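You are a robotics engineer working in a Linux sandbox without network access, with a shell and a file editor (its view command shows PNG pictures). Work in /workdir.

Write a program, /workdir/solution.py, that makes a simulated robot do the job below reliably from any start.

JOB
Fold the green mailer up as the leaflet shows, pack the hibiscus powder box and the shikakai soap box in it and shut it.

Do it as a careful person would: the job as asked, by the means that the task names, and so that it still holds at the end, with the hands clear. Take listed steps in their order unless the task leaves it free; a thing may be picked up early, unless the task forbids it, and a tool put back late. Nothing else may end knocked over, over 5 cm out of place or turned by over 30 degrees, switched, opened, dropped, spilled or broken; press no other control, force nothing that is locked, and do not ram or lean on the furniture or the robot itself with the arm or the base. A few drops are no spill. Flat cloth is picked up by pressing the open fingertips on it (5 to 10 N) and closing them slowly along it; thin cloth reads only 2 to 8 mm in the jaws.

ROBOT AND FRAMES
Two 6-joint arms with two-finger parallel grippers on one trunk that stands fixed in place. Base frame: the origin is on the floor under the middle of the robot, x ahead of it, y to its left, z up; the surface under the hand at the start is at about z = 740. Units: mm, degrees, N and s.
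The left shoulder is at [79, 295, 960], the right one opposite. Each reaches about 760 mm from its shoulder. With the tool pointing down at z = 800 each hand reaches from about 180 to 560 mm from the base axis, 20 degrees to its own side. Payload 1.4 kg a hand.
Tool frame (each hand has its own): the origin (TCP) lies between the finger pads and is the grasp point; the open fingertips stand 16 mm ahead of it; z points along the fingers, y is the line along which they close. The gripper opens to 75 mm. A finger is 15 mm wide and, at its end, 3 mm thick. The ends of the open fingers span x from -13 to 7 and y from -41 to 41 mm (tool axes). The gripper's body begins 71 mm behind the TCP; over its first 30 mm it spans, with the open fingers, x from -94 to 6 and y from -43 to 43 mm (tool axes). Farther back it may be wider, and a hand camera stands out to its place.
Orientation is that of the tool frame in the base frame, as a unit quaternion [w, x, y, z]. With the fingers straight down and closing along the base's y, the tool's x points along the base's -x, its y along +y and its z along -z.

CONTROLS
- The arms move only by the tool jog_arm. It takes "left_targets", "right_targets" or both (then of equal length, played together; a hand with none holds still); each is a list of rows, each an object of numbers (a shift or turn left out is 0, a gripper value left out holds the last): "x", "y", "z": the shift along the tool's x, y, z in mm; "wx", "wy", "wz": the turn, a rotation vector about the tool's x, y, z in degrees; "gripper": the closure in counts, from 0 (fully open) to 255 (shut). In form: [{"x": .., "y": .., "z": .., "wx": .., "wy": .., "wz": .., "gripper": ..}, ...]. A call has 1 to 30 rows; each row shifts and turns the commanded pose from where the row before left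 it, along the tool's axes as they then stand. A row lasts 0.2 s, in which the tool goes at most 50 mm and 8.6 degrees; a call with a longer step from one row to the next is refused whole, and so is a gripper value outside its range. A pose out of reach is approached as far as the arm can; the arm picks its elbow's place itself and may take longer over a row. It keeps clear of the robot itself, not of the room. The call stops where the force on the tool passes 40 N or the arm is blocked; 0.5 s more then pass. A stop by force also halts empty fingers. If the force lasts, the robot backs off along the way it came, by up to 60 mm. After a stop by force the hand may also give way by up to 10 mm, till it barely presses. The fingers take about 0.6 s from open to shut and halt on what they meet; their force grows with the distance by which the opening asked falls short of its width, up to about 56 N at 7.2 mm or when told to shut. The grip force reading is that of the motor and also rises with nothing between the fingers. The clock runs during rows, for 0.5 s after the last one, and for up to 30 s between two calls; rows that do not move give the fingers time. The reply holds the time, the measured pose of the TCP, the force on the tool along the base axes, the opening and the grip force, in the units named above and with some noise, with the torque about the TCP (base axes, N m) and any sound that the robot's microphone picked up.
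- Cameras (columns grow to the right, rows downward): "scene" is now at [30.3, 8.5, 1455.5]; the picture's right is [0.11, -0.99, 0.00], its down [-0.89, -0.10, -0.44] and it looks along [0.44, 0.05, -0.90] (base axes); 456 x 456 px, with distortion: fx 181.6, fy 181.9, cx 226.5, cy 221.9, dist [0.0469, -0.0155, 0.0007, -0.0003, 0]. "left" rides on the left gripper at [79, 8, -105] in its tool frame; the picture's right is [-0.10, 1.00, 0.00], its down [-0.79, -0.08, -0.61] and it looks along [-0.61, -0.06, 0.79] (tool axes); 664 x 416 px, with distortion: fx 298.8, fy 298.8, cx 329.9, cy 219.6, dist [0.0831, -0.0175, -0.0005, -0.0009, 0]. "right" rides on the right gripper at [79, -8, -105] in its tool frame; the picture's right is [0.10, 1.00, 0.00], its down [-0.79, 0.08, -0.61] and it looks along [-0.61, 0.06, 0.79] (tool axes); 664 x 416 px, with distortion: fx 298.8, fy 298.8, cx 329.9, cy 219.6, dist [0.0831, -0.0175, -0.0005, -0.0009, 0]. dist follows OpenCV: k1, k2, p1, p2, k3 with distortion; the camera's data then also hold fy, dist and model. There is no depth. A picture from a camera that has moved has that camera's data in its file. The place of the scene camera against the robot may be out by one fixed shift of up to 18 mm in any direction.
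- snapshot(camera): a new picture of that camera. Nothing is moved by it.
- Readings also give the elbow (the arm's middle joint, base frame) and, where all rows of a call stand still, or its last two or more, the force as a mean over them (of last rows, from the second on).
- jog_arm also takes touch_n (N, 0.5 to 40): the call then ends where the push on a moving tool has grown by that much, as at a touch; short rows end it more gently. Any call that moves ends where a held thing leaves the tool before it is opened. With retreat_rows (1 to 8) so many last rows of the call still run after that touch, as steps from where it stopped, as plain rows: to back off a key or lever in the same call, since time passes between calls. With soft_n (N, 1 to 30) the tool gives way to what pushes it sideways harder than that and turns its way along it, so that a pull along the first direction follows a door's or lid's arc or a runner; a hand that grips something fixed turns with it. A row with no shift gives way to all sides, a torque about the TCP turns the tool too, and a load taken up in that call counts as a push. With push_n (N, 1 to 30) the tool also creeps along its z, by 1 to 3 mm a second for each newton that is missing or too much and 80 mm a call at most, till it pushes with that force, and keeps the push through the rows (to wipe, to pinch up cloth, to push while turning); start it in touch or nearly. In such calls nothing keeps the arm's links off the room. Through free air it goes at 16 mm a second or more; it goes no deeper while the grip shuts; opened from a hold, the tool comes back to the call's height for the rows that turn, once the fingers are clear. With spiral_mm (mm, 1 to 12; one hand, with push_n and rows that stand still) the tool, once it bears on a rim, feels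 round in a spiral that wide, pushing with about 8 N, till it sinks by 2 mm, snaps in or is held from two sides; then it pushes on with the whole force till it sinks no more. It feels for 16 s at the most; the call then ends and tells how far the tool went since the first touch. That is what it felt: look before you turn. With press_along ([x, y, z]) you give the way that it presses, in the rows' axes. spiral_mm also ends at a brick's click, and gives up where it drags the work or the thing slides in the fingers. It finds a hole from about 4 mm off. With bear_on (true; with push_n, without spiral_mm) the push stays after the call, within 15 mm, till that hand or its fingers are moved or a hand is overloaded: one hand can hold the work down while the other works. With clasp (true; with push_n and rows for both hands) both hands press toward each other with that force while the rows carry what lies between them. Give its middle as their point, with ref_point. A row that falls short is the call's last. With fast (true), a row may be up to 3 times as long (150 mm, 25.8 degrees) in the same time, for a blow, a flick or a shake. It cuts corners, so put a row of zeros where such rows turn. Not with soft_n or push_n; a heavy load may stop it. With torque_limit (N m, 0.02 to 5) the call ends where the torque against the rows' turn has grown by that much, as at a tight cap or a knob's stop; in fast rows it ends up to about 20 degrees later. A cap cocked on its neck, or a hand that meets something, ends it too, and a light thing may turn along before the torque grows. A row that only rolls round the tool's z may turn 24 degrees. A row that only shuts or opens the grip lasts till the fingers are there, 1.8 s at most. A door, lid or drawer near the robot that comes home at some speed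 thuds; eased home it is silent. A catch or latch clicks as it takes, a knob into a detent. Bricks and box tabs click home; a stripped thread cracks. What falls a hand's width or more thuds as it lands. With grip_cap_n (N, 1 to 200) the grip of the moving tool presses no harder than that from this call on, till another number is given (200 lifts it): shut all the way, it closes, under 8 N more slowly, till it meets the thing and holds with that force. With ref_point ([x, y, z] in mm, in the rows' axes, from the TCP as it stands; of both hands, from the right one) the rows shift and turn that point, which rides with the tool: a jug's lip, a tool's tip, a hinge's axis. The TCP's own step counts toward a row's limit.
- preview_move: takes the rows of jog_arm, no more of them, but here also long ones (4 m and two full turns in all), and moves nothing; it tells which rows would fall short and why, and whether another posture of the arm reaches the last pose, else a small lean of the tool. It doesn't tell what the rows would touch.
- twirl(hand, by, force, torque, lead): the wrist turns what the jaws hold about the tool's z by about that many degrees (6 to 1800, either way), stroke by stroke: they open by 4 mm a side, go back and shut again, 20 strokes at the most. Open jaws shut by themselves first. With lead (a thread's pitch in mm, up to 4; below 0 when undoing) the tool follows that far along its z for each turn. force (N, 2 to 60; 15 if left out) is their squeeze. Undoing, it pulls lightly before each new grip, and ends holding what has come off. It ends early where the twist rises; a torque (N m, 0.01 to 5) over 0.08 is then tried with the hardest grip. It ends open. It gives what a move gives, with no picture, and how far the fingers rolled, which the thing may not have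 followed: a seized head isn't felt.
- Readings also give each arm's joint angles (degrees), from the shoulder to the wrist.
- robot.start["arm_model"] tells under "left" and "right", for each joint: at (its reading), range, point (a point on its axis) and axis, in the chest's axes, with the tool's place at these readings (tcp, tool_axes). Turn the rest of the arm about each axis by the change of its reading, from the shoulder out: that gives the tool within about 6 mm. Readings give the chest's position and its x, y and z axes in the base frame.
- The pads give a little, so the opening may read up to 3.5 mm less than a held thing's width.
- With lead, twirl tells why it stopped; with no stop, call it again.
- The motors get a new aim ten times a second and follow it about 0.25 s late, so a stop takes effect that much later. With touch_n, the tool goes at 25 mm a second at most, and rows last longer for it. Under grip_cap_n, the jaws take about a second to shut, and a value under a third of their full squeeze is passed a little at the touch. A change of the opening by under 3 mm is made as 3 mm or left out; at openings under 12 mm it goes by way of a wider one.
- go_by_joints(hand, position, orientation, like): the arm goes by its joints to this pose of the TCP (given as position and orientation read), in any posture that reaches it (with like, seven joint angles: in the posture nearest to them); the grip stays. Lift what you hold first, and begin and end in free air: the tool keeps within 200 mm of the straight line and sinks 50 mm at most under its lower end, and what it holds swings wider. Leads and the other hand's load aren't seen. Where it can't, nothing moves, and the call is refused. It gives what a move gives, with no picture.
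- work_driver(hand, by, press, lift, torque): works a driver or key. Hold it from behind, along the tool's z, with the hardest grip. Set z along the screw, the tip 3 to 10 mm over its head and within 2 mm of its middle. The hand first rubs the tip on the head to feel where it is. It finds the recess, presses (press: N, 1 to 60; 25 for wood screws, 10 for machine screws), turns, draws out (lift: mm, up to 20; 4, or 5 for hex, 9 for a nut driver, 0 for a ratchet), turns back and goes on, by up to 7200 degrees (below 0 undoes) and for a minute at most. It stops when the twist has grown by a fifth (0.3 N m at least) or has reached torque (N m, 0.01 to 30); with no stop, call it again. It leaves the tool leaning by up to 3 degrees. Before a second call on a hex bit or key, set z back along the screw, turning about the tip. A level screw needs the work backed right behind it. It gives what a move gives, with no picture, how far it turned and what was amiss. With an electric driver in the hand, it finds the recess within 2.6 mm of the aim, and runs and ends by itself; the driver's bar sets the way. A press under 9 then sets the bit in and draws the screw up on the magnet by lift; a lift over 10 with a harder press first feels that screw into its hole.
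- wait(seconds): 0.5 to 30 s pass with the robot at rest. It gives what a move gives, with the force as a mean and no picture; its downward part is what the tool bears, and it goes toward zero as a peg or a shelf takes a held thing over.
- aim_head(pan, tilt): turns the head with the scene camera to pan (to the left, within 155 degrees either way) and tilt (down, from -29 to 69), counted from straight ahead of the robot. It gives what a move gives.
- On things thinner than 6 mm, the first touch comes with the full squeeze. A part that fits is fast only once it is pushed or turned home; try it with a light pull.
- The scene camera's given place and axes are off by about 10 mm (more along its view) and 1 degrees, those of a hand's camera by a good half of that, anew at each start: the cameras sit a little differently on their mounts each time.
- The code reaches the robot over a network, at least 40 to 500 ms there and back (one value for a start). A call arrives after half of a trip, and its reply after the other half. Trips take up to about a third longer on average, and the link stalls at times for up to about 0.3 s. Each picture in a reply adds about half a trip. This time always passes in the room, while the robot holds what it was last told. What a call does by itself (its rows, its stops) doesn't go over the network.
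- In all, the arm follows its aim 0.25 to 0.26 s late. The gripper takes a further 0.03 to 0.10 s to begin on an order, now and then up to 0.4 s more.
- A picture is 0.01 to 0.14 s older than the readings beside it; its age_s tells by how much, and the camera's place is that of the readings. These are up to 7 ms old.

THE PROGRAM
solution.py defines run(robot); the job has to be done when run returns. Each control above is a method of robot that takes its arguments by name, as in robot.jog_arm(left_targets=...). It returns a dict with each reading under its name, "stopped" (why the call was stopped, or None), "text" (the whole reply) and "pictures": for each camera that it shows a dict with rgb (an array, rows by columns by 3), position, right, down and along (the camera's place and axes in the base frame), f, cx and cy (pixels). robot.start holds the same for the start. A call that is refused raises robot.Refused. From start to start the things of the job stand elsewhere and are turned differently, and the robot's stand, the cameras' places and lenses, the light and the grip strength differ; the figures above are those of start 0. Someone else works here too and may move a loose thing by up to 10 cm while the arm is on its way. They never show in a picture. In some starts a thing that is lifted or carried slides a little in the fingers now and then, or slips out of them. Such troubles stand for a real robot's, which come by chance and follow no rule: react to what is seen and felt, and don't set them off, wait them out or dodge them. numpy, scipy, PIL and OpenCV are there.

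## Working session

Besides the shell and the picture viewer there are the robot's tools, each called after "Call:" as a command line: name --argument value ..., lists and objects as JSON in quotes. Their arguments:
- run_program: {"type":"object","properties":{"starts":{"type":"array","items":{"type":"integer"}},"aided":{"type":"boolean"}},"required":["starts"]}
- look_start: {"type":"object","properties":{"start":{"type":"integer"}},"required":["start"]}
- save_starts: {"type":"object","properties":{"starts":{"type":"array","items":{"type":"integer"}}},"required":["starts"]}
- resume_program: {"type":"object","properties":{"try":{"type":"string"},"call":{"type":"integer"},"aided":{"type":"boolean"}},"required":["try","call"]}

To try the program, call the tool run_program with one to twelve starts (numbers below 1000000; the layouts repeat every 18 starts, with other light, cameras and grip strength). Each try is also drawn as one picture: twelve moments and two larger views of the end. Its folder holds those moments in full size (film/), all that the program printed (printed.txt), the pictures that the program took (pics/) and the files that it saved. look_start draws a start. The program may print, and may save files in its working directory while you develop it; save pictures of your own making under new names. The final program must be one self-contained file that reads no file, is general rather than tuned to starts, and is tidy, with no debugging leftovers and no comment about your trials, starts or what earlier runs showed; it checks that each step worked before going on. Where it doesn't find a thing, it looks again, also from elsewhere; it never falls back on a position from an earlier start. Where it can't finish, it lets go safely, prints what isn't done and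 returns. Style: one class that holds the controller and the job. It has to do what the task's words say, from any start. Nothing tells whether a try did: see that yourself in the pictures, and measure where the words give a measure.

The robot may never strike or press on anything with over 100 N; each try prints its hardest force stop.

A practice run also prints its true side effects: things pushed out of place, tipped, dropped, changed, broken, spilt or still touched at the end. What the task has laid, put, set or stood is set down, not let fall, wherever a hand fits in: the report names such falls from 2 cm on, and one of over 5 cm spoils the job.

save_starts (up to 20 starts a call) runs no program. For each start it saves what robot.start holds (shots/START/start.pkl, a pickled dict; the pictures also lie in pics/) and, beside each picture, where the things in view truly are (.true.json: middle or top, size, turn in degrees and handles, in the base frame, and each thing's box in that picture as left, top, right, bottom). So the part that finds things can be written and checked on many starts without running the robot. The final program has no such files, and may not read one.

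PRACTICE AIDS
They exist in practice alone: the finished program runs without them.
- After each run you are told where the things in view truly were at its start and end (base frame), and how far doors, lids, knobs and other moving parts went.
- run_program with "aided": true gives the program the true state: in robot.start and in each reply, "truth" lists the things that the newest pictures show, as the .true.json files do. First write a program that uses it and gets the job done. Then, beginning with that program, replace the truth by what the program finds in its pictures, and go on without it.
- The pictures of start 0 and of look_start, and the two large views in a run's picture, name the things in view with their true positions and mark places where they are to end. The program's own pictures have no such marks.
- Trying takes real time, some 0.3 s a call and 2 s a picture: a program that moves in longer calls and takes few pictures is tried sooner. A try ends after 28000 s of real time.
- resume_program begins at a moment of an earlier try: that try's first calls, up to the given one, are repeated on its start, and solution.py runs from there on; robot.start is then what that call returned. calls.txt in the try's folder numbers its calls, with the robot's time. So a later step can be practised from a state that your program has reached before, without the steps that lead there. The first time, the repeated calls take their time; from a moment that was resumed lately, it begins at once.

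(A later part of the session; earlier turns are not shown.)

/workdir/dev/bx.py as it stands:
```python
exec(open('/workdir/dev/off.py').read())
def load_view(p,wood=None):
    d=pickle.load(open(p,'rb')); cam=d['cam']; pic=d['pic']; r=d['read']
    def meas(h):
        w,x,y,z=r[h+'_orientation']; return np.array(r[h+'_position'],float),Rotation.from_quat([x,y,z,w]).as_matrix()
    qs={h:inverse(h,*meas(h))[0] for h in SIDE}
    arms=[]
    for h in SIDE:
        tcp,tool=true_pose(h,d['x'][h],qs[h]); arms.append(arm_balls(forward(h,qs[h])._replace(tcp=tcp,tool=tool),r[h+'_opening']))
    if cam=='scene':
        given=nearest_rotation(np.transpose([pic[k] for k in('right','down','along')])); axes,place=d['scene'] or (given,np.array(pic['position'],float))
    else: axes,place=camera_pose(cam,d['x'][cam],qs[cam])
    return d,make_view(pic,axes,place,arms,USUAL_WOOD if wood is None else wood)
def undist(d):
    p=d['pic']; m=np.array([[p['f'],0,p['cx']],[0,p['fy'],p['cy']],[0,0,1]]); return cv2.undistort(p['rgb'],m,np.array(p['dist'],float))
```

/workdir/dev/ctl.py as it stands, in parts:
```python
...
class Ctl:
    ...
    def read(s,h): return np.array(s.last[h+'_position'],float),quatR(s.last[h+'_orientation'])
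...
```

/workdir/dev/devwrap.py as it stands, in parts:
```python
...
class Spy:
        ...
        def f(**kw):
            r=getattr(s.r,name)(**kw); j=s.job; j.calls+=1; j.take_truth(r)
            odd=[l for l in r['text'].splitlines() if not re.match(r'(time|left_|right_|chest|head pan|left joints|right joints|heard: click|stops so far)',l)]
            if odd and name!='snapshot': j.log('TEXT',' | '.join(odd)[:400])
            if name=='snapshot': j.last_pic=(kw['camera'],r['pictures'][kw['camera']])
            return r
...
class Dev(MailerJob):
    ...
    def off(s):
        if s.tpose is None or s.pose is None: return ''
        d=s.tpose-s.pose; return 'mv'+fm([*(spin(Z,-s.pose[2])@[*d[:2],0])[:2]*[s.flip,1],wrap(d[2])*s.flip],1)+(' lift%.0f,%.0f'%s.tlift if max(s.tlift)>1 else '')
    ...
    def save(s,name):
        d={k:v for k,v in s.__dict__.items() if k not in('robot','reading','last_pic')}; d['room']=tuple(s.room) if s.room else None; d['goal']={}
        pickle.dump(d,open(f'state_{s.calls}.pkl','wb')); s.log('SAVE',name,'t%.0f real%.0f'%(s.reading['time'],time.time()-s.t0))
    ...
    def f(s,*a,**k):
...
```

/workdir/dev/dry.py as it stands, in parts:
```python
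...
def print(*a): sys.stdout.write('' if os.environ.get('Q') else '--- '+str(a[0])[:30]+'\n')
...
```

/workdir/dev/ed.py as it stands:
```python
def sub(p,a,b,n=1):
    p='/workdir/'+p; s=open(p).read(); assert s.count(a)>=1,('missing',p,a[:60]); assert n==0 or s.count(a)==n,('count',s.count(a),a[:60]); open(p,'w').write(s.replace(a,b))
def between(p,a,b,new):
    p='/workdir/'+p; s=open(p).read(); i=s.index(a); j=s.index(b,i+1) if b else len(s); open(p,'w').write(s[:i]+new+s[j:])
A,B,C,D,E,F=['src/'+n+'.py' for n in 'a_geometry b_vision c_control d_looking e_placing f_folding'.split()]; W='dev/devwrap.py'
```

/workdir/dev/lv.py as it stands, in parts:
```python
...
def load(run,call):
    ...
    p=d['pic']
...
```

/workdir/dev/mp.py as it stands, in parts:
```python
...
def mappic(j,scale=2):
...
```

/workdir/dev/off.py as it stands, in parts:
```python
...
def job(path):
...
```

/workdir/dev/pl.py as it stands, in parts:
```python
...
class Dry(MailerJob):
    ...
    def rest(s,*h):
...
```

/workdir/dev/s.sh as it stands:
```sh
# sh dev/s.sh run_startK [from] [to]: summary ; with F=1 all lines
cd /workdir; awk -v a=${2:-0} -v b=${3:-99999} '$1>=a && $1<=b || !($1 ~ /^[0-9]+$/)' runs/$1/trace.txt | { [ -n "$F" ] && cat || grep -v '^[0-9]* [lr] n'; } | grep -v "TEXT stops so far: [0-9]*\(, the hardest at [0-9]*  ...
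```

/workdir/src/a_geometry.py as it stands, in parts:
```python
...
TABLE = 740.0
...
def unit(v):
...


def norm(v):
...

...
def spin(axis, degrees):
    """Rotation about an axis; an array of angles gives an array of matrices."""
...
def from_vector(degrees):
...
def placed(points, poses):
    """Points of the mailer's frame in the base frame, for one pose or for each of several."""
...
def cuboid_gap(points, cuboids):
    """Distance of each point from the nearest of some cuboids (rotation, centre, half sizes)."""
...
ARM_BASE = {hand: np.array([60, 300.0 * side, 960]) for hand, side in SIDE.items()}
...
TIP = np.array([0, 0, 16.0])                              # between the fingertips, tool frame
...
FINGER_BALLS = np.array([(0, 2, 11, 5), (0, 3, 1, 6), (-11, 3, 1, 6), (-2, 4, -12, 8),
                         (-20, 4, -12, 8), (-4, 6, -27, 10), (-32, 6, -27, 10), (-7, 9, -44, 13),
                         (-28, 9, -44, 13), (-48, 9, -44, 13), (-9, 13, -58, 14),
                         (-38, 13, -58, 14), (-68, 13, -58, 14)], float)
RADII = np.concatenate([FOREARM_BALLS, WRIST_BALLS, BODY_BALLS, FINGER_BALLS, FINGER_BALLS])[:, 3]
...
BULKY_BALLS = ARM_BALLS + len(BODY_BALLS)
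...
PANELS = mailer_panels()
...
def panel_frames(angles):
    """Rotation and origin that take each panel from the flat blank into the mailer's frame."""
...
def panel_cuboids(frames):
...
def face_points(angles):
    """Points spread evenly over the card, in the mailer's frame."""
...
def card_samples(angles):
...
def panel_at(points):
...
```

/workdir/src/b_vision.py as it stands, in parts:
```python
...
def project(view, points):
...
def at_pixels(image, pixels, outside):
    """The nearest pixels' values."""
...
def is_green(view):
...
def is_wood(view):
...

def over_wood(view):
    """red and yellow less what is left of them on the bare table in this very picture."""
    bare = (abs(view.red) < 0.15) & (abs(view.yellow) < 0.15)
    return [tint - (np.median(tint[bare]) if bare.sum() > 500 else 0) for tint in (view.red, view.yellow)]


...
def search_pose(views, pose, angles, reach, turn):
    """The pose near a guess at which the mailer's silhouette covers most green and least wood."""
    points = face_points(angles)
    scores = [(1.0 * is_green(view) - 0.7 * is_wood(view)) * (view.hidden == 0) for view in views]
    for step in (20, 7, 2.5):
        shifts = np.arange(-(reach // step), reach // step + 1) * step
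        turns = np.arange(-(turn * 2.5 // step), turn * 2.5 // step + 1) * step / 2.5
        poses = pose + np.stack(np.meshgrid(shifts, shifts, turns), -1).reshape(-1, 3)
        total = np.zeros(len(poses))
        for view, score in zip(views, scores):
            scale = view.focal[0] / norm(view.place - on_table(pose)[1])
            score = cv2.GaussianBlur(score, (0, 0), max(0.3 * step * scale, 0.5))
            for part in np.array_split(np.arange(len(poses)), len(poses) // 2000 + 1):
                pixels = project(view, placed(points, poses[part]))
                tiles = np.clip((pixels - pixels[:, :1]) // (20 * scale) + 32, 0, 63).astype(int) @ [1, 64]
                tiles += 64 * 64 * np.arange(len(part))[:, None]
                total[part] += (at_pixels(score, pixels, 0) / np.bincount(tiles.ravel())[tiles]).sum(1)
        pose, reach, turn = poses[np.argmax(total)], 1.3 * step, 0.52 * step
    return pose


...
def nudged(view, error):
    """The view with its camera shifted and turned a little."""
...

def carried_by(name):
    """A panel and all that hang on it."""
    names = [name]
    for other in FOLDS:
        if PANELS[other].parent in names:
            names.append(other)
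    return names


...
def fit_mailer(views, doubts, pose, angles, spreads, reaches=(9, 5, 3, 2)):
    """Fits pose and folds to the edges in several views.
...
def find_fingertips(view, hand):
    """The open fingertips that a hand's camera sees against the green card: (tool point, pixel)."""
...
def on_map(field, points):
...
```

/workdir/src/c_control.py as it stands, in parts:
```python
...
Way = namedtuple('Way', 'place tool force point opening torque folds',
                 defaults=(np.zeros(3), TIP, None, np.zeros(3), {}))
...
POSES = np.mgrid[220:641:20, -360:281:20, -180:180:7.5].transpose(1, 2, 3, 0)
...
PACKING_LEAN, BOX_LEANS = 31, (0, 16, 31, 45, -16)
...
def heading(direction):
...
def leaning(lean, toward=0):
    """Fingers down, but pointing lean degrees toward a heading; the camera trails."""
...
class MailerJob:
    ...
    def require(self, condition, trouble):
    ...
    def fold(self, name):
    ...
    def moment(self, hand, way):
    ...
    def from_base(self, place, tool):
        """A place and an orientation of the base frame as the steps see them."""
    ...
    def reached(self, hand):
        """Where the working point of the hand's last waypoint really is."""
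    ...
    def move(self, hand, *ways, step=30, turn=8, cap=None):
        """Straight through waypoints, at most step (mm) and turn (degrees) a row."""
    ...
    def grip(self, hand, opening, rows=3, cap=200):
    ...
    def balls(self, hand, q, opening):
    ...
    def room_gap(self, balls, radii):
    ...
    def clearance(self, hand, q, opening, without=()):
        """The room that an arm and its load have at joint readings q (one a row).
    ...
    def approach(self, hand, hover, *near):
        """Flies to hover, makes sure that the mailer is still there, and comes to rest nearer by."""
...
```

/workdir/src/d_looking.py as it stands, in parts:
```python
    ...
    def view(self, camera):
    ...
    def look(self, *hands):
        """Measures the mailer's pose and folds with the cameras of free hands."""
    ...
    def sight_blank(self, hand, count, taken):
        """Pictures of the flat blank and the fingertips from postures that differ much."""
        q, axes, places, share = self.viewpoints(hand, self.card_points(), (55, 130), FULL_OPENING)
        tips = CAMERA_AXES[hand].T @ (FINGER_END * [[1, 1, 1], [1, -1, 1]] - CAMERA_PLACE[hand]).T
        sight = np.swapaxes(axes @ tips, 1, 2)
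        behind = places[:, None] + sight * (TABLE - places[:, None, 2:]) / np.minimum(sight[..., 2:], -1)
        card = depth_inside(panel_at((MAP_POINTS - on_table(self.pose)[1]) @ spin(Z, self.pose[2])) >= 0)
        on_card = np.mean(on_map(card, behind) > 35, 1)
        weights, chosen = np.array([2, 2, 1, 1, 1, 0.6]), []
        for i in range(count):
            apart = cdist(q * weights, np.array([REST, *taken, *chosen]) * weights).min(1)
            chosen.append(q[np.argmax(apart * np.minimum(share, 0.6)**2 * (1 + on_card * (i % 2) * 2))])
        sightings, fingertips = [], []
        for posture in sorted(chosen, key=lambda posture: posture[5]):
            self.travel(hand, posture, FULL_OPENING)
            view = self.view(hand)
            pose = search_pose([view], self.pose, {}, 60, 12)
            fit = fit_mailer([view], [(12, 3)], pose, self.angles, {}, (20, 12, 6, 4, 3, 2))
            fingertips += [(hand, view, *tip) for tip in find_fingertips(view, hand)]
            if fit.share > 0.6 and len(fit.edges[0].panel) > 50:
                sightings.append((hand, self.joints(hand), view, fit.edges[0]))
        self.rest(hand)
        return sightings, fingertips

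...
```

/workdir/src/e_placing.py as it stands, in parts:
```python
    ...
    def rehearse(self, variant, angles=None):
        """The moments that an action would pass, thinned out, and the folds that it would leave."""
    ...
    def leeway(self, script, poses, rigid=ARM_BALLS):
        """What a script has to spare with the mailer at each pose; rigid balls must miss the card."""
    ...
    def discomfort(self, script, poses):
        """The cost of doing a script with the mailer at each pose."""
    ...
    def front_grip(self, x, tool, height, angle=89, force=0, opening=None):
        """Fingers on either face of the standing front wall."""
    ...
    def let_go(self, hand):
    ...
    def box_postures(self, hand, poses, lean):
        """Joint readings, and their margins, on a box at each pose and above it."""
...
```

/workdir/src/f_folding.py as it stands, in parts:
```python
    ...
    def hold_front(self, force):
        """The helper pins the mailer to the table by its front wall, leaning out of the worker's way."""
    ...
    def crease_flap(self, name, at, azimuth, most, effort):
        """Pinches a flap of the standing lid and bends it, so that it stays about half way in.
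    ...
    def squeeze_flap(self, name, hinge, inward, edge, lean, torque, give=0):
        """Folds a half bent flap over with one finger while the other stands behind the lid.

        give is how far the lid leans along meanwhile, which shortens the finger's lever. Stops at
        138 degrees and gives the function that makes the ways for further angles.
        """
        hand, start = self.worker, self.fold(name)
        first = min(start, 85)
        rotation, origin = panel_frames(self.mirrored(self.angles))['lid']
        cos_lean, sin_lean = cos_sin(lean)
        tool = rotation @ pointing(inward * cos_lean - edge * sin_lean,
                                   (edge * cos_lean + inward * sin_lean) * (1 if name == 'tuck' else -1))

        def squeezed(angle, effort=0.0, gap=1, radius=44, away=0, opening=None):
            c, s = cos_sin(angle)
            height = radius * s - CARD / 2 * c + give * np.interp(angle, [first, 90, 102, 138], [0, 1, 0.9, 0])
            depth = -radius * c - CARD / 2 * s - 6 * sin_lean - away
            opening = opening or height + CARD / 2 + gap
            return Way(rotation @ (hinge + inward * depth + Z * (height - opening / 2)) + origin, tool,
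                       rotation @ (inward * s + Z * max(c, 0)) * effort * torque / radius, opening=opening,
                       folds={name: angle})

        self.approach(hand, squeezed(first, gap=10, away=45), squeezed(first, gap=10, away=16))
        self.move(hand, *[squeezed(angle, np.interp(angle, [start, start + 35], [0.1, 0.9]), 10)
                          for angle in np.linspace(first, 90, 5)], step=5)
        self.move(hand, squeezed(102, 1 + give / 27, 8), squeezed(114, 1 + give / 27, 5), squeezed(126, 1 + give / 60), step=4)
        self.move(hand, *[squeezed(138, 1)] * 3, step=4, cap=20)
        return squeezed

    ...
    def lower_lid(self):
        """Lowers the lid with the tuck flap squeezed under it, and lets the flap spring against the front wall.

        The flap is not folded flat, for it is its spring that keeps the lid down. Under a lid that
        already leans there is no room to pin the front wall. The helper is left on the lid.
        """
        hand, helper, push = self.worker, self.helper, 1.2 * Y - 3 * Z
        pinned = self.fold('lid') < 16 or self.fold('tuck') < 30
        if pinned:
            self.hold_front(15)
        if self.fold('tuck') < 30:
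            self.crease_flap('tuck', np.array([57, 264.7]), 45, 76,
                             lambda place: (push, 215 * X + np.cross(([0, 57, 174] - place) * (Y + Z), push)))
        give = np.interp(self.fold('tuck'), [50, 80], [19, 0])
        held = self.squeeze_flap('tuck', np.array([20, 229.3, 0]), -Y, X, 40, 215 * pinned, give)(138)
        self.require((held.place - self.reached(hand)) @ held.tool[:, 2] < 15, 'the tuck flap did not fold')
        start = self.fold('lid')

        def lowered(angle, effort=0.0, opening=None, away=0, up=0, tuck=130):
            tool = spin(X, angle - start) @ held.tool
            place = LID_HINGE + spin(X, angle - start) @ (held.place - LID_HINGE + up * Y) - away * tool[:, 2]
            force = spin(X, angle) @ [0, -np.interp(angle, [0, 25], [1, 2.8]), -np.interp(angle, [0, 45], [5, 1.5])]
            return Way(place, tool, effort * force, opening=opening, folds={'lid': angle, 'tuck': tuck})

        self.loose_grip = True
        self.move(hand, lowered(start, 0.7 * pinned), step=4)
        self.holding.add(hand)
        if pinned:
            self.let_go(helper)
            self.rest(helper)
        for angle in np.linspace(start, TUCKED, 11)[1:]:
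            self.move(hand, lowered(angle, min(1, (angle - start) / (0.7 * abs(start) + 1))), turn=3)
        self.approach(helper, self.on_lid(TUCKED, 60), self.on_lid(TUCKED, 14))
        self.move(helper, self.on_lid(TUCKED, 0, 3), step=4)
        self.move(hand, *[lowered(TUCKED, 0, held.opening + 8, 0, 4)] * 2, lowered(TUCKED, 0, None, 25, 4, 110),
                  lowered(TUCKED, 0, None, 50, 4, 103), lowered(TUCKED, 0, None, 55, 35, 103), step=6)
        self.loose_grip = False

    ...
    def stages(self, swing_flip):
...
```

```bash
cd /workdir && cat > /tmp/t.py <<'E'
exec(open('/workdir/dev/off.py').read())
def st(run,txt):
    n=[l.split()[0] for l in open(f'/workdir/runs/{run}/trace.txt') if 'SAVE '+txt in l][0]; return f'/workdir/runs/{run}/state_{n}.pkl'
J=[job(st(r,'the lid is not shut')) for r in('092_start50','092_start76')]
j=J[0]
body=np.array([(x,y,z) for x in np.arange(-94,7,4) for y in(-43,43) for z in np.arange(-101,-70,5)],float)
fing=np.r_[FINGER_BALLS[:,:3]+Y*1.4,(FINGER_BALLS[:,:3]+Y*1.4)*[1,-1,1]]; fr=np.tile(FINGER_BALLS[:,3],2)
low=np.array([(5.5,4,z) for z in range(-60,17,2)],float)
for x,lean,h in((-42,42,36),(-50,55,50),(-54,58,52),(-50,60,52),(-46,62,52),(-56,55,52)):
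    w=j.front_grip(x,leaning(lean),h); tcp=w.place-w.tool@TIP; out=[]
    for lid in(6,12,18,24):
        g=[]
        for t in range(44,131,4):
            c=panel_cuboids({k:v for k,v in panel_frames({**j.angles,'back':91,'lid':lid,'tuck':t}).items() if k in('tuck','wingL')})
            g.append(min(cuboid_gap(tcp+body@w.tool.T,c).min(),(cuboid_gap(tcp+fing@w.tool.T,c)-fr).min()))
        out.append(min(g))
    c=panel_cuboids({k:v for k,v in panel_frames(j.angles).items() if k in('topL','innerL','outerL')})
    res=[]
    for jj in J:
        def hf(force,s=jj):
            tool=leaning(lean); grip=partial(s.front_grip,x,tool)
            s.approach(s.helper,grip(110,opening=32),grip(80)); s.move(s.helper,grip(h),grip(h,opening=0),grip(h,force=force))
        jj.hold_front=hf
        for v in jj.stages(1)[-1].variants:
            sc=jj.rehearse(v)[0]; P=POSES[4:17,10:28].reshape(-1,3); P=P[abs(P[:,2]+90)<50]; d=jj.discomfort(sc,P); res.append('%.0f/%d %s'%(d.min(),(d<200).sum(),P[d.argmin()]))
    print(x,lean,h,np.array(out),'side %.1f'%cuboid_gap(tcp+low@w.tool.T,c).min(),*res)
E
python3 /tmp/t.py
```

```text
-42 42 36 [  2.5   0.    0.  -10. ] side 12.0 0/77 [ 440.   -20.  -112.5] 0/68 [440.  -60.  -67.5] 0/57 [ 440.  -40. -120.] 0/72 [440.  -60.  -67.5]
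-50 55 50 [  2.5   0.   -2.7 -14. ] side 5.9 0/53 [ 440.   -20.  -112.5] 0/46 [440. -40. -75.] 0/40 [ 440.   -40.  -112.5] 0/47 [440. -20. -75.]
-54 58 52 [  2.9   0.5  -2.4 -10.8] side 3.1 0/46 [ 440.   -20.  -112.5] 0/40 [440. -40. -75.] 0/32 [ 440.   -40.  -112.5] 0/40 [440. -20. -75.]
-50 60 52 [  2.9   0.8  -2.3 -11.4] side 3.7 0/44 [ 440.   -20.  -112.5] 0/39 [440. -40. -75.] 0/33 [ 440.   -40.  -112.5] 0/39 [440. -20. -75.]
-46 62 52 [  2.9   1.2  -2.1 -12.1] side 4.0 0/42 [ 440.   -20.  -112.5] 0/36 [440. -40. -75.] 0/32 [ 440.   -40.  -112.5] 0/38 [440. -20. -75.]
-56 55 52 [  2.6   0.   -3.2 -13.9] side 4.1 0/49 [ 440.   -20.  -112.5] 0/43 [440. -40. -75.] 0/36 [ 440.   -40.  -112.5] 0/45 [440. -20. -75.]
```

```bash
cd /workdir && cat > /tmp/t.py <<'E'
exec(open('/workdir/dev/off.py').read())
def st(run,txt):
    n=[l.split()[0] for l in open(f'/workdir/runs/{run}/trace.txt') if 'SAVE '+txt in l][0]; return f'/workdir/runs/{run}/state_{n}.pkl'
j=job(st('092_start50','the lid is not shut'))
body=np.array([(x,y,z) for x in np.arange(-94,7,4) for y in(-43,43) for z in np.arange(-101,-70,5)],float)
fing=np.r_[FINGER_BALLS[:,:3]+Y*1.4,(FINGER_BALLS[:,:3]+Y*1.4)*[1,-1,1]]; fr=np.tile(FINGER_BALLS[:,3],2)
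for x,lean,h in((-42,42,36),(-54,58,52)):
    w=j.front_grip(x,leaning(lean),h); tcp=w.place-w.tool@TIP
    print(tcp+w.tool@[-94,43,-71],tcp+w.tool@[-94,43,-101])
    for lid in(6,12,18):
      o=[]
      for pn in('tuck','wingL'):
        for P,R in((body,0),(fing,fr)):
          g=[]
          for t in range(44,131,4):
            Rr,oo=panel_frames({**j.angles,'back':91,'lid':lid,'tuck':t})[pn]
            G=np.mgrid[-140:140:2,120:290:2,0:1].reshape(3,-1).T; G=G[panel_at(G)==list(PANELS).index(pn)]
            d=cdist(tcp+P@w.tool.T,G@Rr.T+oo).min(1)-R-1.35; g.append((d.min(),t))
          o.append('%s %.0f@%d'%(pn,*min(g)))
      print(x,lean,h,lid,o)
E
python3 /tmp/t.py; ls runs/092_start76/film | head -20
```

```text
[-30.4 -16.3 164.3] [-50.4 -16.7 186.6]
-42 42 36 6 ['tuck 3@84', 'tuck 24@104', 'wingL 6@44', 'wingL 26@44']
-42 42 36 12 ['tuck -1@104', 'tuck 13@100', 'wingL -0@44', 'wingL 20@44']
-42 42 36 18 ['tuck -1@100', 'tuck 1@96', 'wingL -0@44', 'wingL 13@44']
[-78.  -16.6 178.5] [-103.4  -16.9  194.4]
-54 58 52 6 ['tuck 10@76', 'tuck 24@100', 'wingL 18@44', 'wingL 22@44']
-54 58 52 12 ['tuck 3@68', 'tuck 14@92', 'wingL 19@44', 'wingL 17@44']
-54 58 52 18 ['tuck 1@56', 'tuck 4@88', 'wingL 20@44', 'wingL 11@44']
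00_0s.png
01_136s.png
02_442s.png
03_768s.png
04_1150s.png
05_1284s.png
06_1493s.png
07_1589s.png
08_1860s.png
09_1907s.png
10_2033s.png
11_2224s.png
```

```bash
cd /workdir && for r in runs/08[1-9]_start*; do awk -v r=$(basename $r) '/> squeeze_flap tuck/{c=1} c&&/ n[0-9]+ g/{n++; if(n>=2 && $0!~/ n1 /){s=s" | "$5" "$6" "$9" "$10" "$11; k++}} k>=3{print r s; s="";c=0;k=0;n=0}' $r/trace.txt; done | sed -e 's/back=9[0-9]//g; s/  */ /g' | cut -c1-150
```

```text
081_start0 | e8,-7,-3 F1,-2,6 lid=13 tuck=69 | e6,-11,19 F3,1,12 lid=11 tuck=82 | e4,-10,7 F2,-1,4 lid=4 tuck=141 
081_start2 | e10,-7,-2 F3,-2,4 lid=10 tuck=74 | e8,-11,1 F-1,-0,4 lid=4 tuck=119 | e7,-8,8 F3,-3,4 tuck=142 
084_start2 | e9,-7,-3 F-1,-0,5 lid=12 tuck=71 | e7,-11,8 F2,-1,5 lid=3 tuck=110 | e6,-9,4 F0,-0,4 lid=4 tuck=130 
086_start19 | e6,-6,1 F2,-1,5 lid=11 tuck=66 | e4,-8,7 F-2,2,5 lid=2 tuck=113 | e3,-9,5 F-0,-1,4 lid=5 tuck=131 
086_start19 | e2,-1,-4 F1,-2,0 | e9,-2,-10 F2,-4,2 front=87 lid=50 tuck=124 | e8,-4,-9 F1,-2,2 tuck=134 
086_start21 | e6,-10,-3 F-0,1,7 lid=13 tuck=74 | e4,-12,19 F4,-0,12 lid=11 tuck=85 | e1,-11,3 F-0,-0,4 lid=4 tuck=131 
086_start31 | e7,-9,-2 F-1,3,5 lid=12 tuck=70 | e6,-11,5 F2,-2,3 lid=4 tuck=113 | e4,-10,3 F0,0,4 tuck=131 
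087_start22 | e7,-7,0 F-0,-0,5 lid=10 tuck=74 | e6,-9,4 F-0,0,4 lid=5 tuck=116 | e5,-10,6 F1,-1,4 tuck=128 
087_start24 | e3,-5,-0 F-3,4,6 lid=12 tuck=67 | e3,-9,21 F3,-2,12 tuck=82 | e-1,-8,9 F-0,0,4 lid=3 tuck=126 
089_start58 | e6,-6,-2 F-3,3,6 lid=12 tuck=71 | e4,-11,20 F5,-1,14 tuck=80 | e4,-14,27 F7,-2,15 lid=10 tuck=83 
```

```bash
cd /workdir && cat > /tmp/e.py <<'E'
exec(open('/workdir/dev/ed.py').read())
between(F,'''        The flap is not folded flat, for it is its spring''','''        self.require((held.place - self.reached(hand))''','''        The flap is not folded flat, for it is its spring that keeps the lid down. The helper lets go
        before the squeeze, as the flap would come down on its gripper, and is left on the lid.
        """
        hand, helper, push = self.worker, self.helper, 1.2 * Y - 3 * Z
        if self.fold('tuck') < 30:
            self.hold_front(15)
            self.crease_flap('tuck', np.array([57, 264.7]), 45, 76,
                             lambda place: (push, 215 * X + np.cross(([0, 57, 174] - place) * (Y + Z), push)))
            self.let_go(helper)
            self.rest(helper)
            self.look(hand)
        upright, give = self.fold('lid') < 16, np.interp(self.fold('tuck'), [50, 80], [12, 0])
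        held = self.squeeze_flap('tuck', np.array([20, 229.3, 0]), -Y, X, 40, 215 * upright, give)(138)
''')
sub(F,'''        self.move(hand, lowered(start, 0.7 * pinned), step=4)
        self.holding.add(hand)
        if pinned:
            self.let_go(helper)
            self.rest(helper)
''','''        self.move(hand, lowered(start, 0.7 * upright), step=4)
        self.holding.add(hand)
''')
sub(F,'''squeezed(102, 1 + give / 27, 8), squeezed(114, 1 + give / 27, 5), squeezed(126, 1 + give / 60)''','''squeezed(102, 1, 8), squeezed(114, 1, 5), squeezed(126, 1)''')
sub(F,'''        give is how far the lid leans along meanwhile, which shortens the finger's lever. Stops at
        138 degrees and gives the function that makes the ways for further angles.''','''        give is how far the lid leans along meanwhile. Stops at 138 degrees and gives the function
        that makes the ways for further angles.''')
E
python3 /tmp/e.py; cat > /tmp/t.py <<'E'
exec(open('/workdir/dev/bx.py').read())
ims=[]
for p in sorted(glob.glob('/workdir/runs/092_start46/v/*.pkl')):
    d,v=load_view(p)
    if d['cam']=='scene': continue
    if len(ims)>=16 and d['cam']=='zz': continue
    pose=search_pose([v],d['pose'],{},60,12); fit=fit_mailer([v],[(12,3)],pose,d['angles'],{},(20,12,6,4,3,2)); tips=find_fingertips(v,d['cam'])
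    print(p[-8:-4],d['cam'][0],'%.2f'%fit.share,len(fit.edges[0].panel),len(tips),end=' | ')
    ims.append(cv2.resize(undist(d),None,fx=.4,fy=.4,interpolation=cv2.INTER_AREA))
cv2.imwrite('/tmp/a.png',np.vstack([np.hstack(ims[i:i+4]) for i in(0,8,16)])[...,::-1])
E
python3 /tmp/t.py
```

```text
0007 l 0.87 243 0 | 0009 l 0.85 185 1 | 0011 l 0.15 52 0 | 0013 l 0.09 23 1 | 0015 l 0.19 53 0 | 0017 l 0.14 31 0 | 0019 l 0.81 237 0 | 0021 l 0.94 174 0 | 0024 r 0.76 183 1 | 0026 r 0.88 187 1 | 0028 r 0.84 283 0 | 0030 r 0.87 187 2 | 0032 r 0.32 73 0 | 0034 r 0.63 138 0 | 0036 r 0.85 198 0 | 0038 r 0.45 123 0 | 0043 l 0.12 27 0 | 0045 l 0.17 34 0 | 0047 l 0.23 52 0 | 0049 l 0.21 55 0 | 0054 l 0.28 66 0 | 0056 l 0.82 273 0 | 0058 l 0.12 38 0 | 0060 l 0.28 76 0 | 0065 l 0.13 37 0 | 0067 l 0.15 33 0 | 0069 l 0.07 18 0 | 0071 l 0.09 14 2 | 
```

View /tmp/a.png

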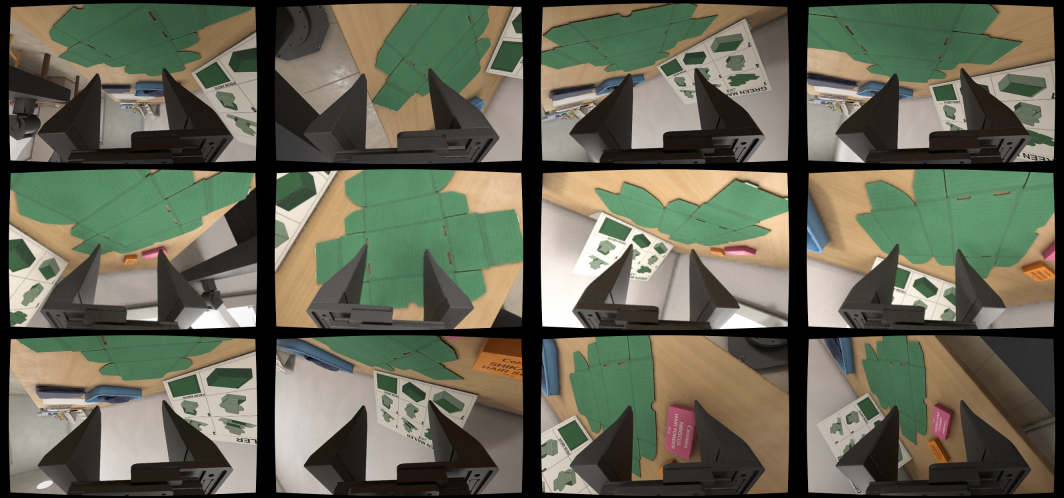

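```bash
cd /workdir && cat > /tmp/t.py <<'E'
exec(open('/workdir/dev/bx.py').read())
import sys
def search_turn(view,pose):
    points=placed(face_points({}),pose); score=(1.0*is_green(view)-0.7*is_wood(view))*(view.hidden==0)
    turn=np.zeros(3)
    for step,n in((3,3),(1,2)):
        blurred=cv2.GaussianBlur(score,(0,0),1.5*step)
        turns=turn+step*np.mgrid[-n:n+1,-n:n+1,-n:n+1].reshape(3,-1).T
        local=(points-view.place)@(from_vector(turns)@view.axes)
        pixels=local[...,:2]/np.maximum(local[...,2:],1)*view.focal+view.centre
        weight=norm(points-view.place)**-2
        turn=turns[np.argmax(at_pixels(blurred,pixels,0)@weight)]
    return nudged(view,np.r_[0,0,0,turn])
rows=[]
for run in sorted(glob.glob('/workdir/runs/09[12]_start*'))[int(sys.argv[1])::2]:
  ps=[p for p in sorted(glob.glob(run+'/v/00[0-7]*.pkl'))]
  cal=[int(l.split()[0]) for l in open(run+'/trace.txt') if ' CAL ' in l] or [99]
  for p in ps:
    if int(p[-8:-4])>cal[0]: break
    d,v=load_view(p)
    if d['cam']=='scene': continue
    pose=search_pose([v],d['pose'],{},60,12); f=fit_mailer([v],[(12,3)],pose,d['angles'],{},(20,12,6,4,3,2))
    g=fit_mailer([search_turn(v,d['pose'])],[(12,3)],d['pose'],d['angles'],{},(20,12,6,4,3,2))
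    s=v.place-placed(card_samples({}),d['pose']).mean(0)
    rows.append((int(run.split('start')[1]),d['cam']=='left',f.share,len(f.edges[0].panel),g.share,len(g.edges[0].panel),len(find_fingertips(v,d['cam'])),unit(s)[2],-v.axes[2,2],norm(s),cal[0]))
np.save(f'/tmp/cal{sys.argv[1]}.npy',np.array(rows))
E
(OMP_NUM_THREADS=1 python3 /tmp/t.py 0 & OMP_NUM_THREADS=1 python3 /tmp/t.py 1; wait); cat > /tmp/u.py <<'E'
import numpy as np
r=np.r_[np.load('/tmp/cal0.npy'),np.load('/tmp/cal1.npy')]
a=(r[:,2]>.6)&(r[:,3]>50); b=(r[:,4]>.6)&(r[:,5]>50)
print(len(r),a.mean(),b.mean(),(a|b).mean())
for s in sorted(set(r[:,0])):
    print(int(s),'cal',int(r[r[:,0]==s][0,10]),*['n%d a%d b%d t%d'%(m.sum(),a[m].sum(),b[m].sum(),r[m,6].sum()) for m in((r[:,0]==s)&(r[:,1]==h) for h in(1,0))],sep=' ',end=' ; ')
print()
for c,n in((7,'elev'),(8,'axis')):
  for lo,hi in((-1,.3),(.3,.45),(.45,.6),(.6,.75),(.75,1)):
    m=(r[:,c]>lo)&(r[:,c]<=hi)
    if m.any(): print(n,lo,hi,m.sum(),'%.2f %.2f tips %.2f'%(a[m].mean(),b[m].mean(),r[m,6].mean()))
E
python3 /tmp/u.py
```

```text
304 0.881578947368421 0.9835526315789473 0.9967105263157895
20 cal 40 n8 a7 b8 t8 n8 a8 b8 t9 ; 29 cal 40 n8 a8 b8 t7 n8 a8 b8 t5 ; 36 cal 40 n8 a8 b8 t9 n8 a7 b8 t10 ; 37 cal 51 n12 a8 b12 t5 n8 a8 b8 t6 ; 42 cal 40 n8 a6 b8 t4 n8 a8 b8 t12 ; 45 cal 40 n8 a7 b8 t8 n8 a6 b7 t7 ; 46 cal 99 n20 a5 b20 t4 n8 a6 b8 t4 ; 49 cal 40 n8 a6 b7 t5 n8 a8 b8 t9 ; 50 cal 40 n8 a7 b8 t8 n8 a7 b8 t6 ; 53 cal 40 n8 a8 b8 t4 n8 a8 b8 t8 ; 57 cal 40 n8 a8 b8 t5 n8 a8 b8 t8 ; 66 cal 40 n8 a6 b8 t6 n8 a8 b8 t9 ; 69 cal 40 n8 a8 b8 t5 n8 a8 b7 t6 ; 70 cal 40 n8 a8 b8 t7 n8 a8 b8 t7 ; 76 cal 40 n8 a8 b8 t9 n8 a7 b8 t6 ; 80 cal 40 n8 a8 b8 t3 n8 a7 b8 t9 ; 95 cal 41 n8 a8 b8 t8 n8 a8 b8 t10 ; 97 cal 40 n8 a8 b7 t9 n8 a8 b7 t7 ; 
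elev -1 0.3 16 0.56 0.94 tips 0.00
elev 0.3 0.45 77 0.78 0.99 tips 0.13
elev 0.45 0.6 94 0.90 0.99 tips 0.73
elev 0.6 0.75 59 0.98 0.97 tips 1.24
elev 0.75 1 58 0.97 1.00 tips 1.72
axis -1 0.3 130 0.81 0.98 tips 0.22
axis 0.3 0.45 54 0.94 1.00 tips 0.63
axis 0.45 0.6 30 0.97 0.97 tips 1.47
axis 0.6 0.75 28 0.86 1.00 tips 1.46
axis 0.75 1 62 0.95 0.98 tips 1.69
```

```bash
cd /workdir && cat > /tmp/e.py <<'E'
exec(open('/workdir/dev/ed.py').read())
sub(B,'''def carried_by(name):''','''def search_turn(view, pose):
    """The view with its camera turned so that the flat blank covers most green and least wood."""
    rays, turn = placed(face_points({}), pose) - view.place, np.zeros(3)
    for step, count in ((3, 3), (1, 2)):
        turns = turn + step * np.array(list(product(range(-count, count + 1), repeat=3)))
        pixels = project(view, view.place + rays @ from_vector(turns))
        score = cv2.GaussianBlur(card_score(view), (0, 0), 1.5 * step)
        turn = turns[np.argmax(at_pixels(score, pixels, 0) @ norm(rays)**-2)]
    return nudged(view, np.r_[0, 0, 0, turn])


def carried_by(name):''')
sub(B,'''    scores = [(1.0 * is_green(view) - 0.7 * is_wood(view)) * (view.hidden == 0) for view in views]
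''','''    scores = [card_score(view) for view in views]
''')
sub(B,'''def over_wood(view):''','''def card_score(view):
    return (1.0 * is_green(view) - 0.7 * is_wood(view)) * (view.hidden == 0)


def over_wood(view):''')
sub(D,'''            pose = search_pose([view], self.pose, {}, 60, 12)
            fit = fit_mailer([view], [(12, 3)], pose, self.angles, {}, (20, 12, 6, 4, 3, 2))
''','''            starts = (search_turn(view, self.pose), self.pose), (view, search_pose([view], self.pose, {}, 60, 12))
            fit = max((fit_mailer([seen], [(12, 3)], pose, self.angles, {}, (20, 12, 6, 4, 3, 2))
                       for seen, pose in starts), key=lambda fit: fit.share)
''')
sub(D,'''(1 + on_card * (i % 2) * 2))])''','''(1 + on_card * (10 if taken else i % 2 * 3)))])''')
E
python3 /tmp/e.py; cat > /tmp/t.py <<'E'
exec(open('/workdir/dev/bx.py').read())
for c in(11,13,43,45):
    d,v=load_view(f'/workdir/runs/092_start46/v/{c:04d}.pkl'); g=fit_mailer([search_turn(v,d['pose'])],[(12,3)],d['pose'],d['angles'],{},(20,12,6,4,3,2)); print('%.2f'%g.share,end=' ')
E
python3 /tmp/t.py; echo; n=$(grep "SAVE the hibiscus" runs/092_start57/trace.txt | head -1 | cut -d' ' -f1); W=100 sh dev/s.sh 092_start57 $n | sed -e 's/ f=[0-9\/]*.*//' | grep -v "> recover\|> carry\|SAVE prep" | head -60
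```

```text
0.83 0.81 0.94 0.79 
612 LOOK 0.69 5s 403,-158,-90 mv3.5,13.1,-0.2
612 SAVE the hibiscus powder box is not packed t1401 real1145
613 COURSE 403,-158,-90 -> 400,-140,-98 cost 200 togo 211
613 PREP hibiscus powde 403,-158,-90 1 right leeway 13 7s
616 BOX hibi 679,158,19 true 687,160,749,20,0
617 > park hibiscus powder box
619 BOX hibi 678,156,19 true 687,160,749,20,0
622 > pick left hibiscus powder box 678,156,19
632 > put left hibiscus powder box 260,-140,-80
641 BOX hibi 261,-141,100 true 274,-140,749,-80,0
641 > pick right hibiscus powder box 261,-141,100
666 LOOK 0.83 3s 410,-157,-90 mv-3.2,11.5,0.5
666 SAVE the shikakai soap box is not packed t1516 real1197
667 COURSE 410,-157,-90 -> 410,-157,-90 cost 203 togo 205
667 PREP shikakai soap  410,-157,-90 1 right leeway 14 9s
670 BOX shik 590,265,-30 true 598,266,749,151,0
671 > park shikakai soap box
673 BOX shik 590,265,-30 true 598,266,749,151,0
675 > draw_box shikakai soap box
675 SETBACK the shikakai soap box cannot be reached
681 LOOK 0.82 4s 410,-157,-90 mv-3.0,11.4,0.7
682 COURSE 410,-157,-90 -> 380,-200,-105 cost 204 togo 222
682 PREP shikakai soap  410,-157,-90 1 left leeway 14 10s
685 BOX shik 591,267,151 true 598,266,749,151,0
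685 > park shikakai soap box
687 BOX shik 592,265,-29 true 598,266,749,151,0
688 > draw_box shikakai soap box
688 SETBACK the shikakai soap box cannot be reached
694 LOOK 0.80 3s 410,-157,-90 mv-3.3,11.1,0.6
695 COURSE 410,-157,-90 -> 400,-220,-112 cost 201 togo 224
708 LOOK 0.82 4s 401,-218,-112 mv-6.3,8.7,1.0
708 COURSE 401,-218,-112 -> 401,-218,-112 cost 201 togo 202
708 PREP shikakai soap  401,-218,-112 1 right leeway 14 25s
711 BOX shik 592,267,151 true 598,266,749,151,0
712 > park shikakai soap box
714 BOX shik 589,264,-30 true 598,266,749,151,0
716 > draw_box shikakai soap box
716 SETBACK the shikakai soap box cannot be reached
722 LOOK 0.82 3s 401,-218,-112 mv-6.6,8.1,0.8
723 COURSE 401,-218,-112 -> 360,-260,-128 cost 202 togo 222
723 PREP shikakai soap  401,-218,-112 1 right leeway 14 6s
726 BOX shik 589,264,-30 true 598,266,749,151,0
727 > park shikakai soap box
729 BOX shik 590,266,151 true 598,266,749,151,0
731 > draw_box shikakai soap box
731 SETBACK the shikakai soap box cannot be reached
737 LOOK 0.78 4s 400,-218,-112 mv-7.0,8.6,0.7
738 COURSE 400,-218,-112 -> 360,-260,-128 cost 204 togo 225
752 LOOK 0.80 3s 363,-259,-127 mv-9.3,6.5,0.9
752 COURSE 363,-259,-127 -> 363,-259,-127 cost 207 togo 208
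752 PREP shikakai soap  363,-259,-127 1 right leeway 14 25s
755 BOX shik 590,267,-29 true 598,266,749,151,0
756 > park shikakai soap box
758 BOX shik 590,264,-29 true 598,266,749,151,0
760 > draw_box shikakai soap box
760 SETBACK the shikakai soap box cannot be reached
766 LOOK 0.79 3s 364,-258,-127 mv-8.8,6.1,0.6
767 COURSE 364,-258,-127 -> 320,-300,-142 cost 202 togo 222
767 PREP shikakai soap  364,-258,-127 1 right leeway 14 11s
770 BOX shik 591,263,-30 true 598,266,749,151,0
```

```bash
cd /workdir && W=100 sh dev/s.sh 092_start57 0 612 | grep -E "put|pick|draw" | head; cat dev/mp.py | head -30; cat > /tmp/t.py <<'E'
exec(open('/workdir/dev/off.py').read())
j=job('/workdir/runs/092_start57/state_667.pkl'); name='shikakai soap box'; j.boxes[name]=np.array([590,265,-30.]); print(j.boxes,j.packed)
for hand in ('left',):
  for lean in BOX_LEANS:
    poses=j.boxes[name]+[[0,0,0],[0,0,180]]
    for i,(q,m) in enumerate(j.box_postures(hand,poses,lean)):
        b=j.balls(hand,q,75); print(hand,lean,i,m,'room',j.room_gap(b,RADII),'clr',j.clearance(hand,q,75,(name,'table')))
print('support',on_map(j.room.support,j.boxes[name]),'things',on_map(j.room.things,j.boxes[name]),'bounds',on_map(j.room.bounds,j.boxes[name]))
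exec(open('/workdir/dev/mp.py').read()); 
E
python3 /tmp/t.py
```

```text
55 > pick left hibiscus powder box 606,-15,-25
65 > put left hibiscus powder box 660,80,0
108 > pick left shikakai soap box 549,166,288
117 > put left shikakai soap box 560,220,-20
272 > pick left hibiscus powder box 660,79,-0
280 > put left hibiscus powder box 680,160,20
exec(open('/workdir/dev/off.py').read())
def mappic(j,scale=2):
    r=j.room; im=np.zeros(r.things.shape+(3,),np.uint8)
    im[r.bounds>0]=(60,60,60); im[r.things>0]=(120,120,120); im[(r.support>0)]+=np.uint8([0,60,100])
    im[depth_inside(discs(j.card_points(),6))>0]=(0,200,0)
    for n,p in j.boxes.items(): im[depth_inside(discs(placed(np.array([(x,y,0) for x in np.linspace(-.5,.5,9) for y in np.linspace(-.5,.5,7)])*BOXES[n],p),5))>0]=(0,0,255)
    P=MAP_POINTS
    g=(abs(P[...,0]%200)<3)|(abs(P[...,1]%200)<3); im[g]=im[g]//2+60
    return im,P
if sys.argv[0].endswith('mp.py'):
    j=job(sys.argv[1]); im,P=mappic(j); print(P[0,0],P[-1,0],P[0,-1],P.shape)
    cv2.imwrite('/tmp/map.png',cv2.resize(im[::-1,::-1] if P[-1,0,0]>P[0,0,0] else im.transpose(1,0,2)[::-1,::-1],None,fx=2,fy=2,interpolation=0))
{'shikakai soap box': array([590., 265., -30.])} {'hibiscus powder box'}
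left 0 0 [-18.6 -32.6] room [-21.6 -32. ] clr [-21.6 -32. ]
left 0 1 [-22.8 -32.5] room [-17.9 -46. ] clr [-17.9 -46. ]
left 16 0 [ 13.2 -35.9] room [-32. -25.] clr [-32. -25.]
left 16 1 [  8.3 -35.8] room [-32. -31.] clr [-32. -31.]
left 31 0 [ 42.4 -40. ] room [-25.4 -10.1] clr [-25.4 -10.1]
left 31 1 [ 37.9 -43.4] room [-28.4 -20.2] clr [-28.4 -20.2]
left 45 0 [ 66.8 -65.7] room [-32.  -0.] clr [-32.  -0.]
left 45 1 [ 64.4 -67.3] room [-38.1  -9.1] clr [-38.1  -9.1]
left -16 0 [-49.  -30.9] room [  3.4 -39. ] clr [  3.4 -39. ]
left -16 1 [-51.7 -30.8] room [ -1.6 -45.1] clr [ -1.6 -45.1]
support 42.426406871192846 things 57.0087712549569 bounds 60.82762530298219
```

```bash
cd /workdir && cat > /tmp/t.py <<'E'
exec(open('/workdir/dev/mp.py').read().split("if sys.argv")[0])
j=job('/workdir/runs/092_start57/state_667.pkl'); name='shikakai soap box'; j.boxes[name]=np.array([590,265,-30.])
im,P=mappic(j); im=cv2.resize(im[::-1,::-1][30:220,30:290],None,fx=2.4,fy=2.4,interpolation=0)
d=pickle.load(open('/workdir/runs/092_start57/v/0667.pkl','rb')); s=d['pic']['rgb'][...,::-1]
cv2.imwrite('/tmp/a.png',np.hstack([im,s]))
start=j.boxes[name]
for pull in ([-40,-40],[-60,0],[0,-60]):
  out=[]
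  for hand,lean,head,roll in product(['left'],(0,18,36,55),(-30,0,30,60),(0,70,-70)):
    tool=leaning(lean,heading(start[:2]-ARM_BASE[hand][:2])+head)@spin(Z,roll)
    ways=[Way(*j.from_base(np.r_[at,TABLE+18+up],tool),opening=0) for at,up in((start[:2],55),(start[:2],0),(start[:2]+pull,0),(start[:2]+pull,55))]
    out.append((j.leeway([j.moment(hand,w) for w in ways],j.pose[None],BULKY_BALLS)[0].round(),lean,head,roll))
  print(pull,[tuple(map(int,o)) for o in sorted(out)[::-1][:6]],'head0',max(o for o in out if o[2]==0))
E
python3 /tmp/t.py; grep -h "BOX shik\|GLANCE" runs/092_start57/trace.txt | grep BOX | head -4; python3 - <<'E'
import pickle,glob
last=None
for p in sorted(glob.glob('/workdir/runs/092_start57/v/*.pkl')):
    t=pickle.load(open(p,'rb'))['tbox'].get('shikakai soap box')
    if t is not None and (last is None or abs(t-last)[:2].max()>3): print(p[-8:],t); last=t
E
```

```text
[-40, -40] [(9, 55, 60, 70), (9, 55, 30, 70), (4, 36, 60, 70), (3, 55, 60, 0), (3, 36, 30, 70), (-2, 55, 30, 0)] head0 (np.float64(-6.0), 55, 0, 70)
[-60, 0] [(9, 55, 60, 70), (9, 55, 30, 70), (4, 36, 60, 70), (3, 55, 60, 0), (3, 36, 30, 70), (-2, 55, 30, 0)] head0 (np.float64(-6.0), 55, 0, 70)
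[0, -60] [(9, 55, 30, 70), (4, 55, 60, 70), (3, 55, 60, 0), (3, 36, 30, 70), (-2, 55, 30, 0), (-2, 55, 30, -70)] head0 (np.float64(-6.0), 55, 0, 70)
107 BOX shik 549,166,108 true 559,166,749,109,0
670 BOX shik 590,265,-30 true 598,266,749,151,0
673 BOX shik 590,265,-30 true 598,266,749,151,0
685 BOX shik 591,267,151 true 598,266,749,151,0
0004.pkl [559. 166. 749. 109.   0.]
0125.pkl [570. 221. 749. 160.   0.]
0349.pkl [594. 252. 749. 165.   0.]
0453.pkl [598. 265. 749. 152.   0.]
```

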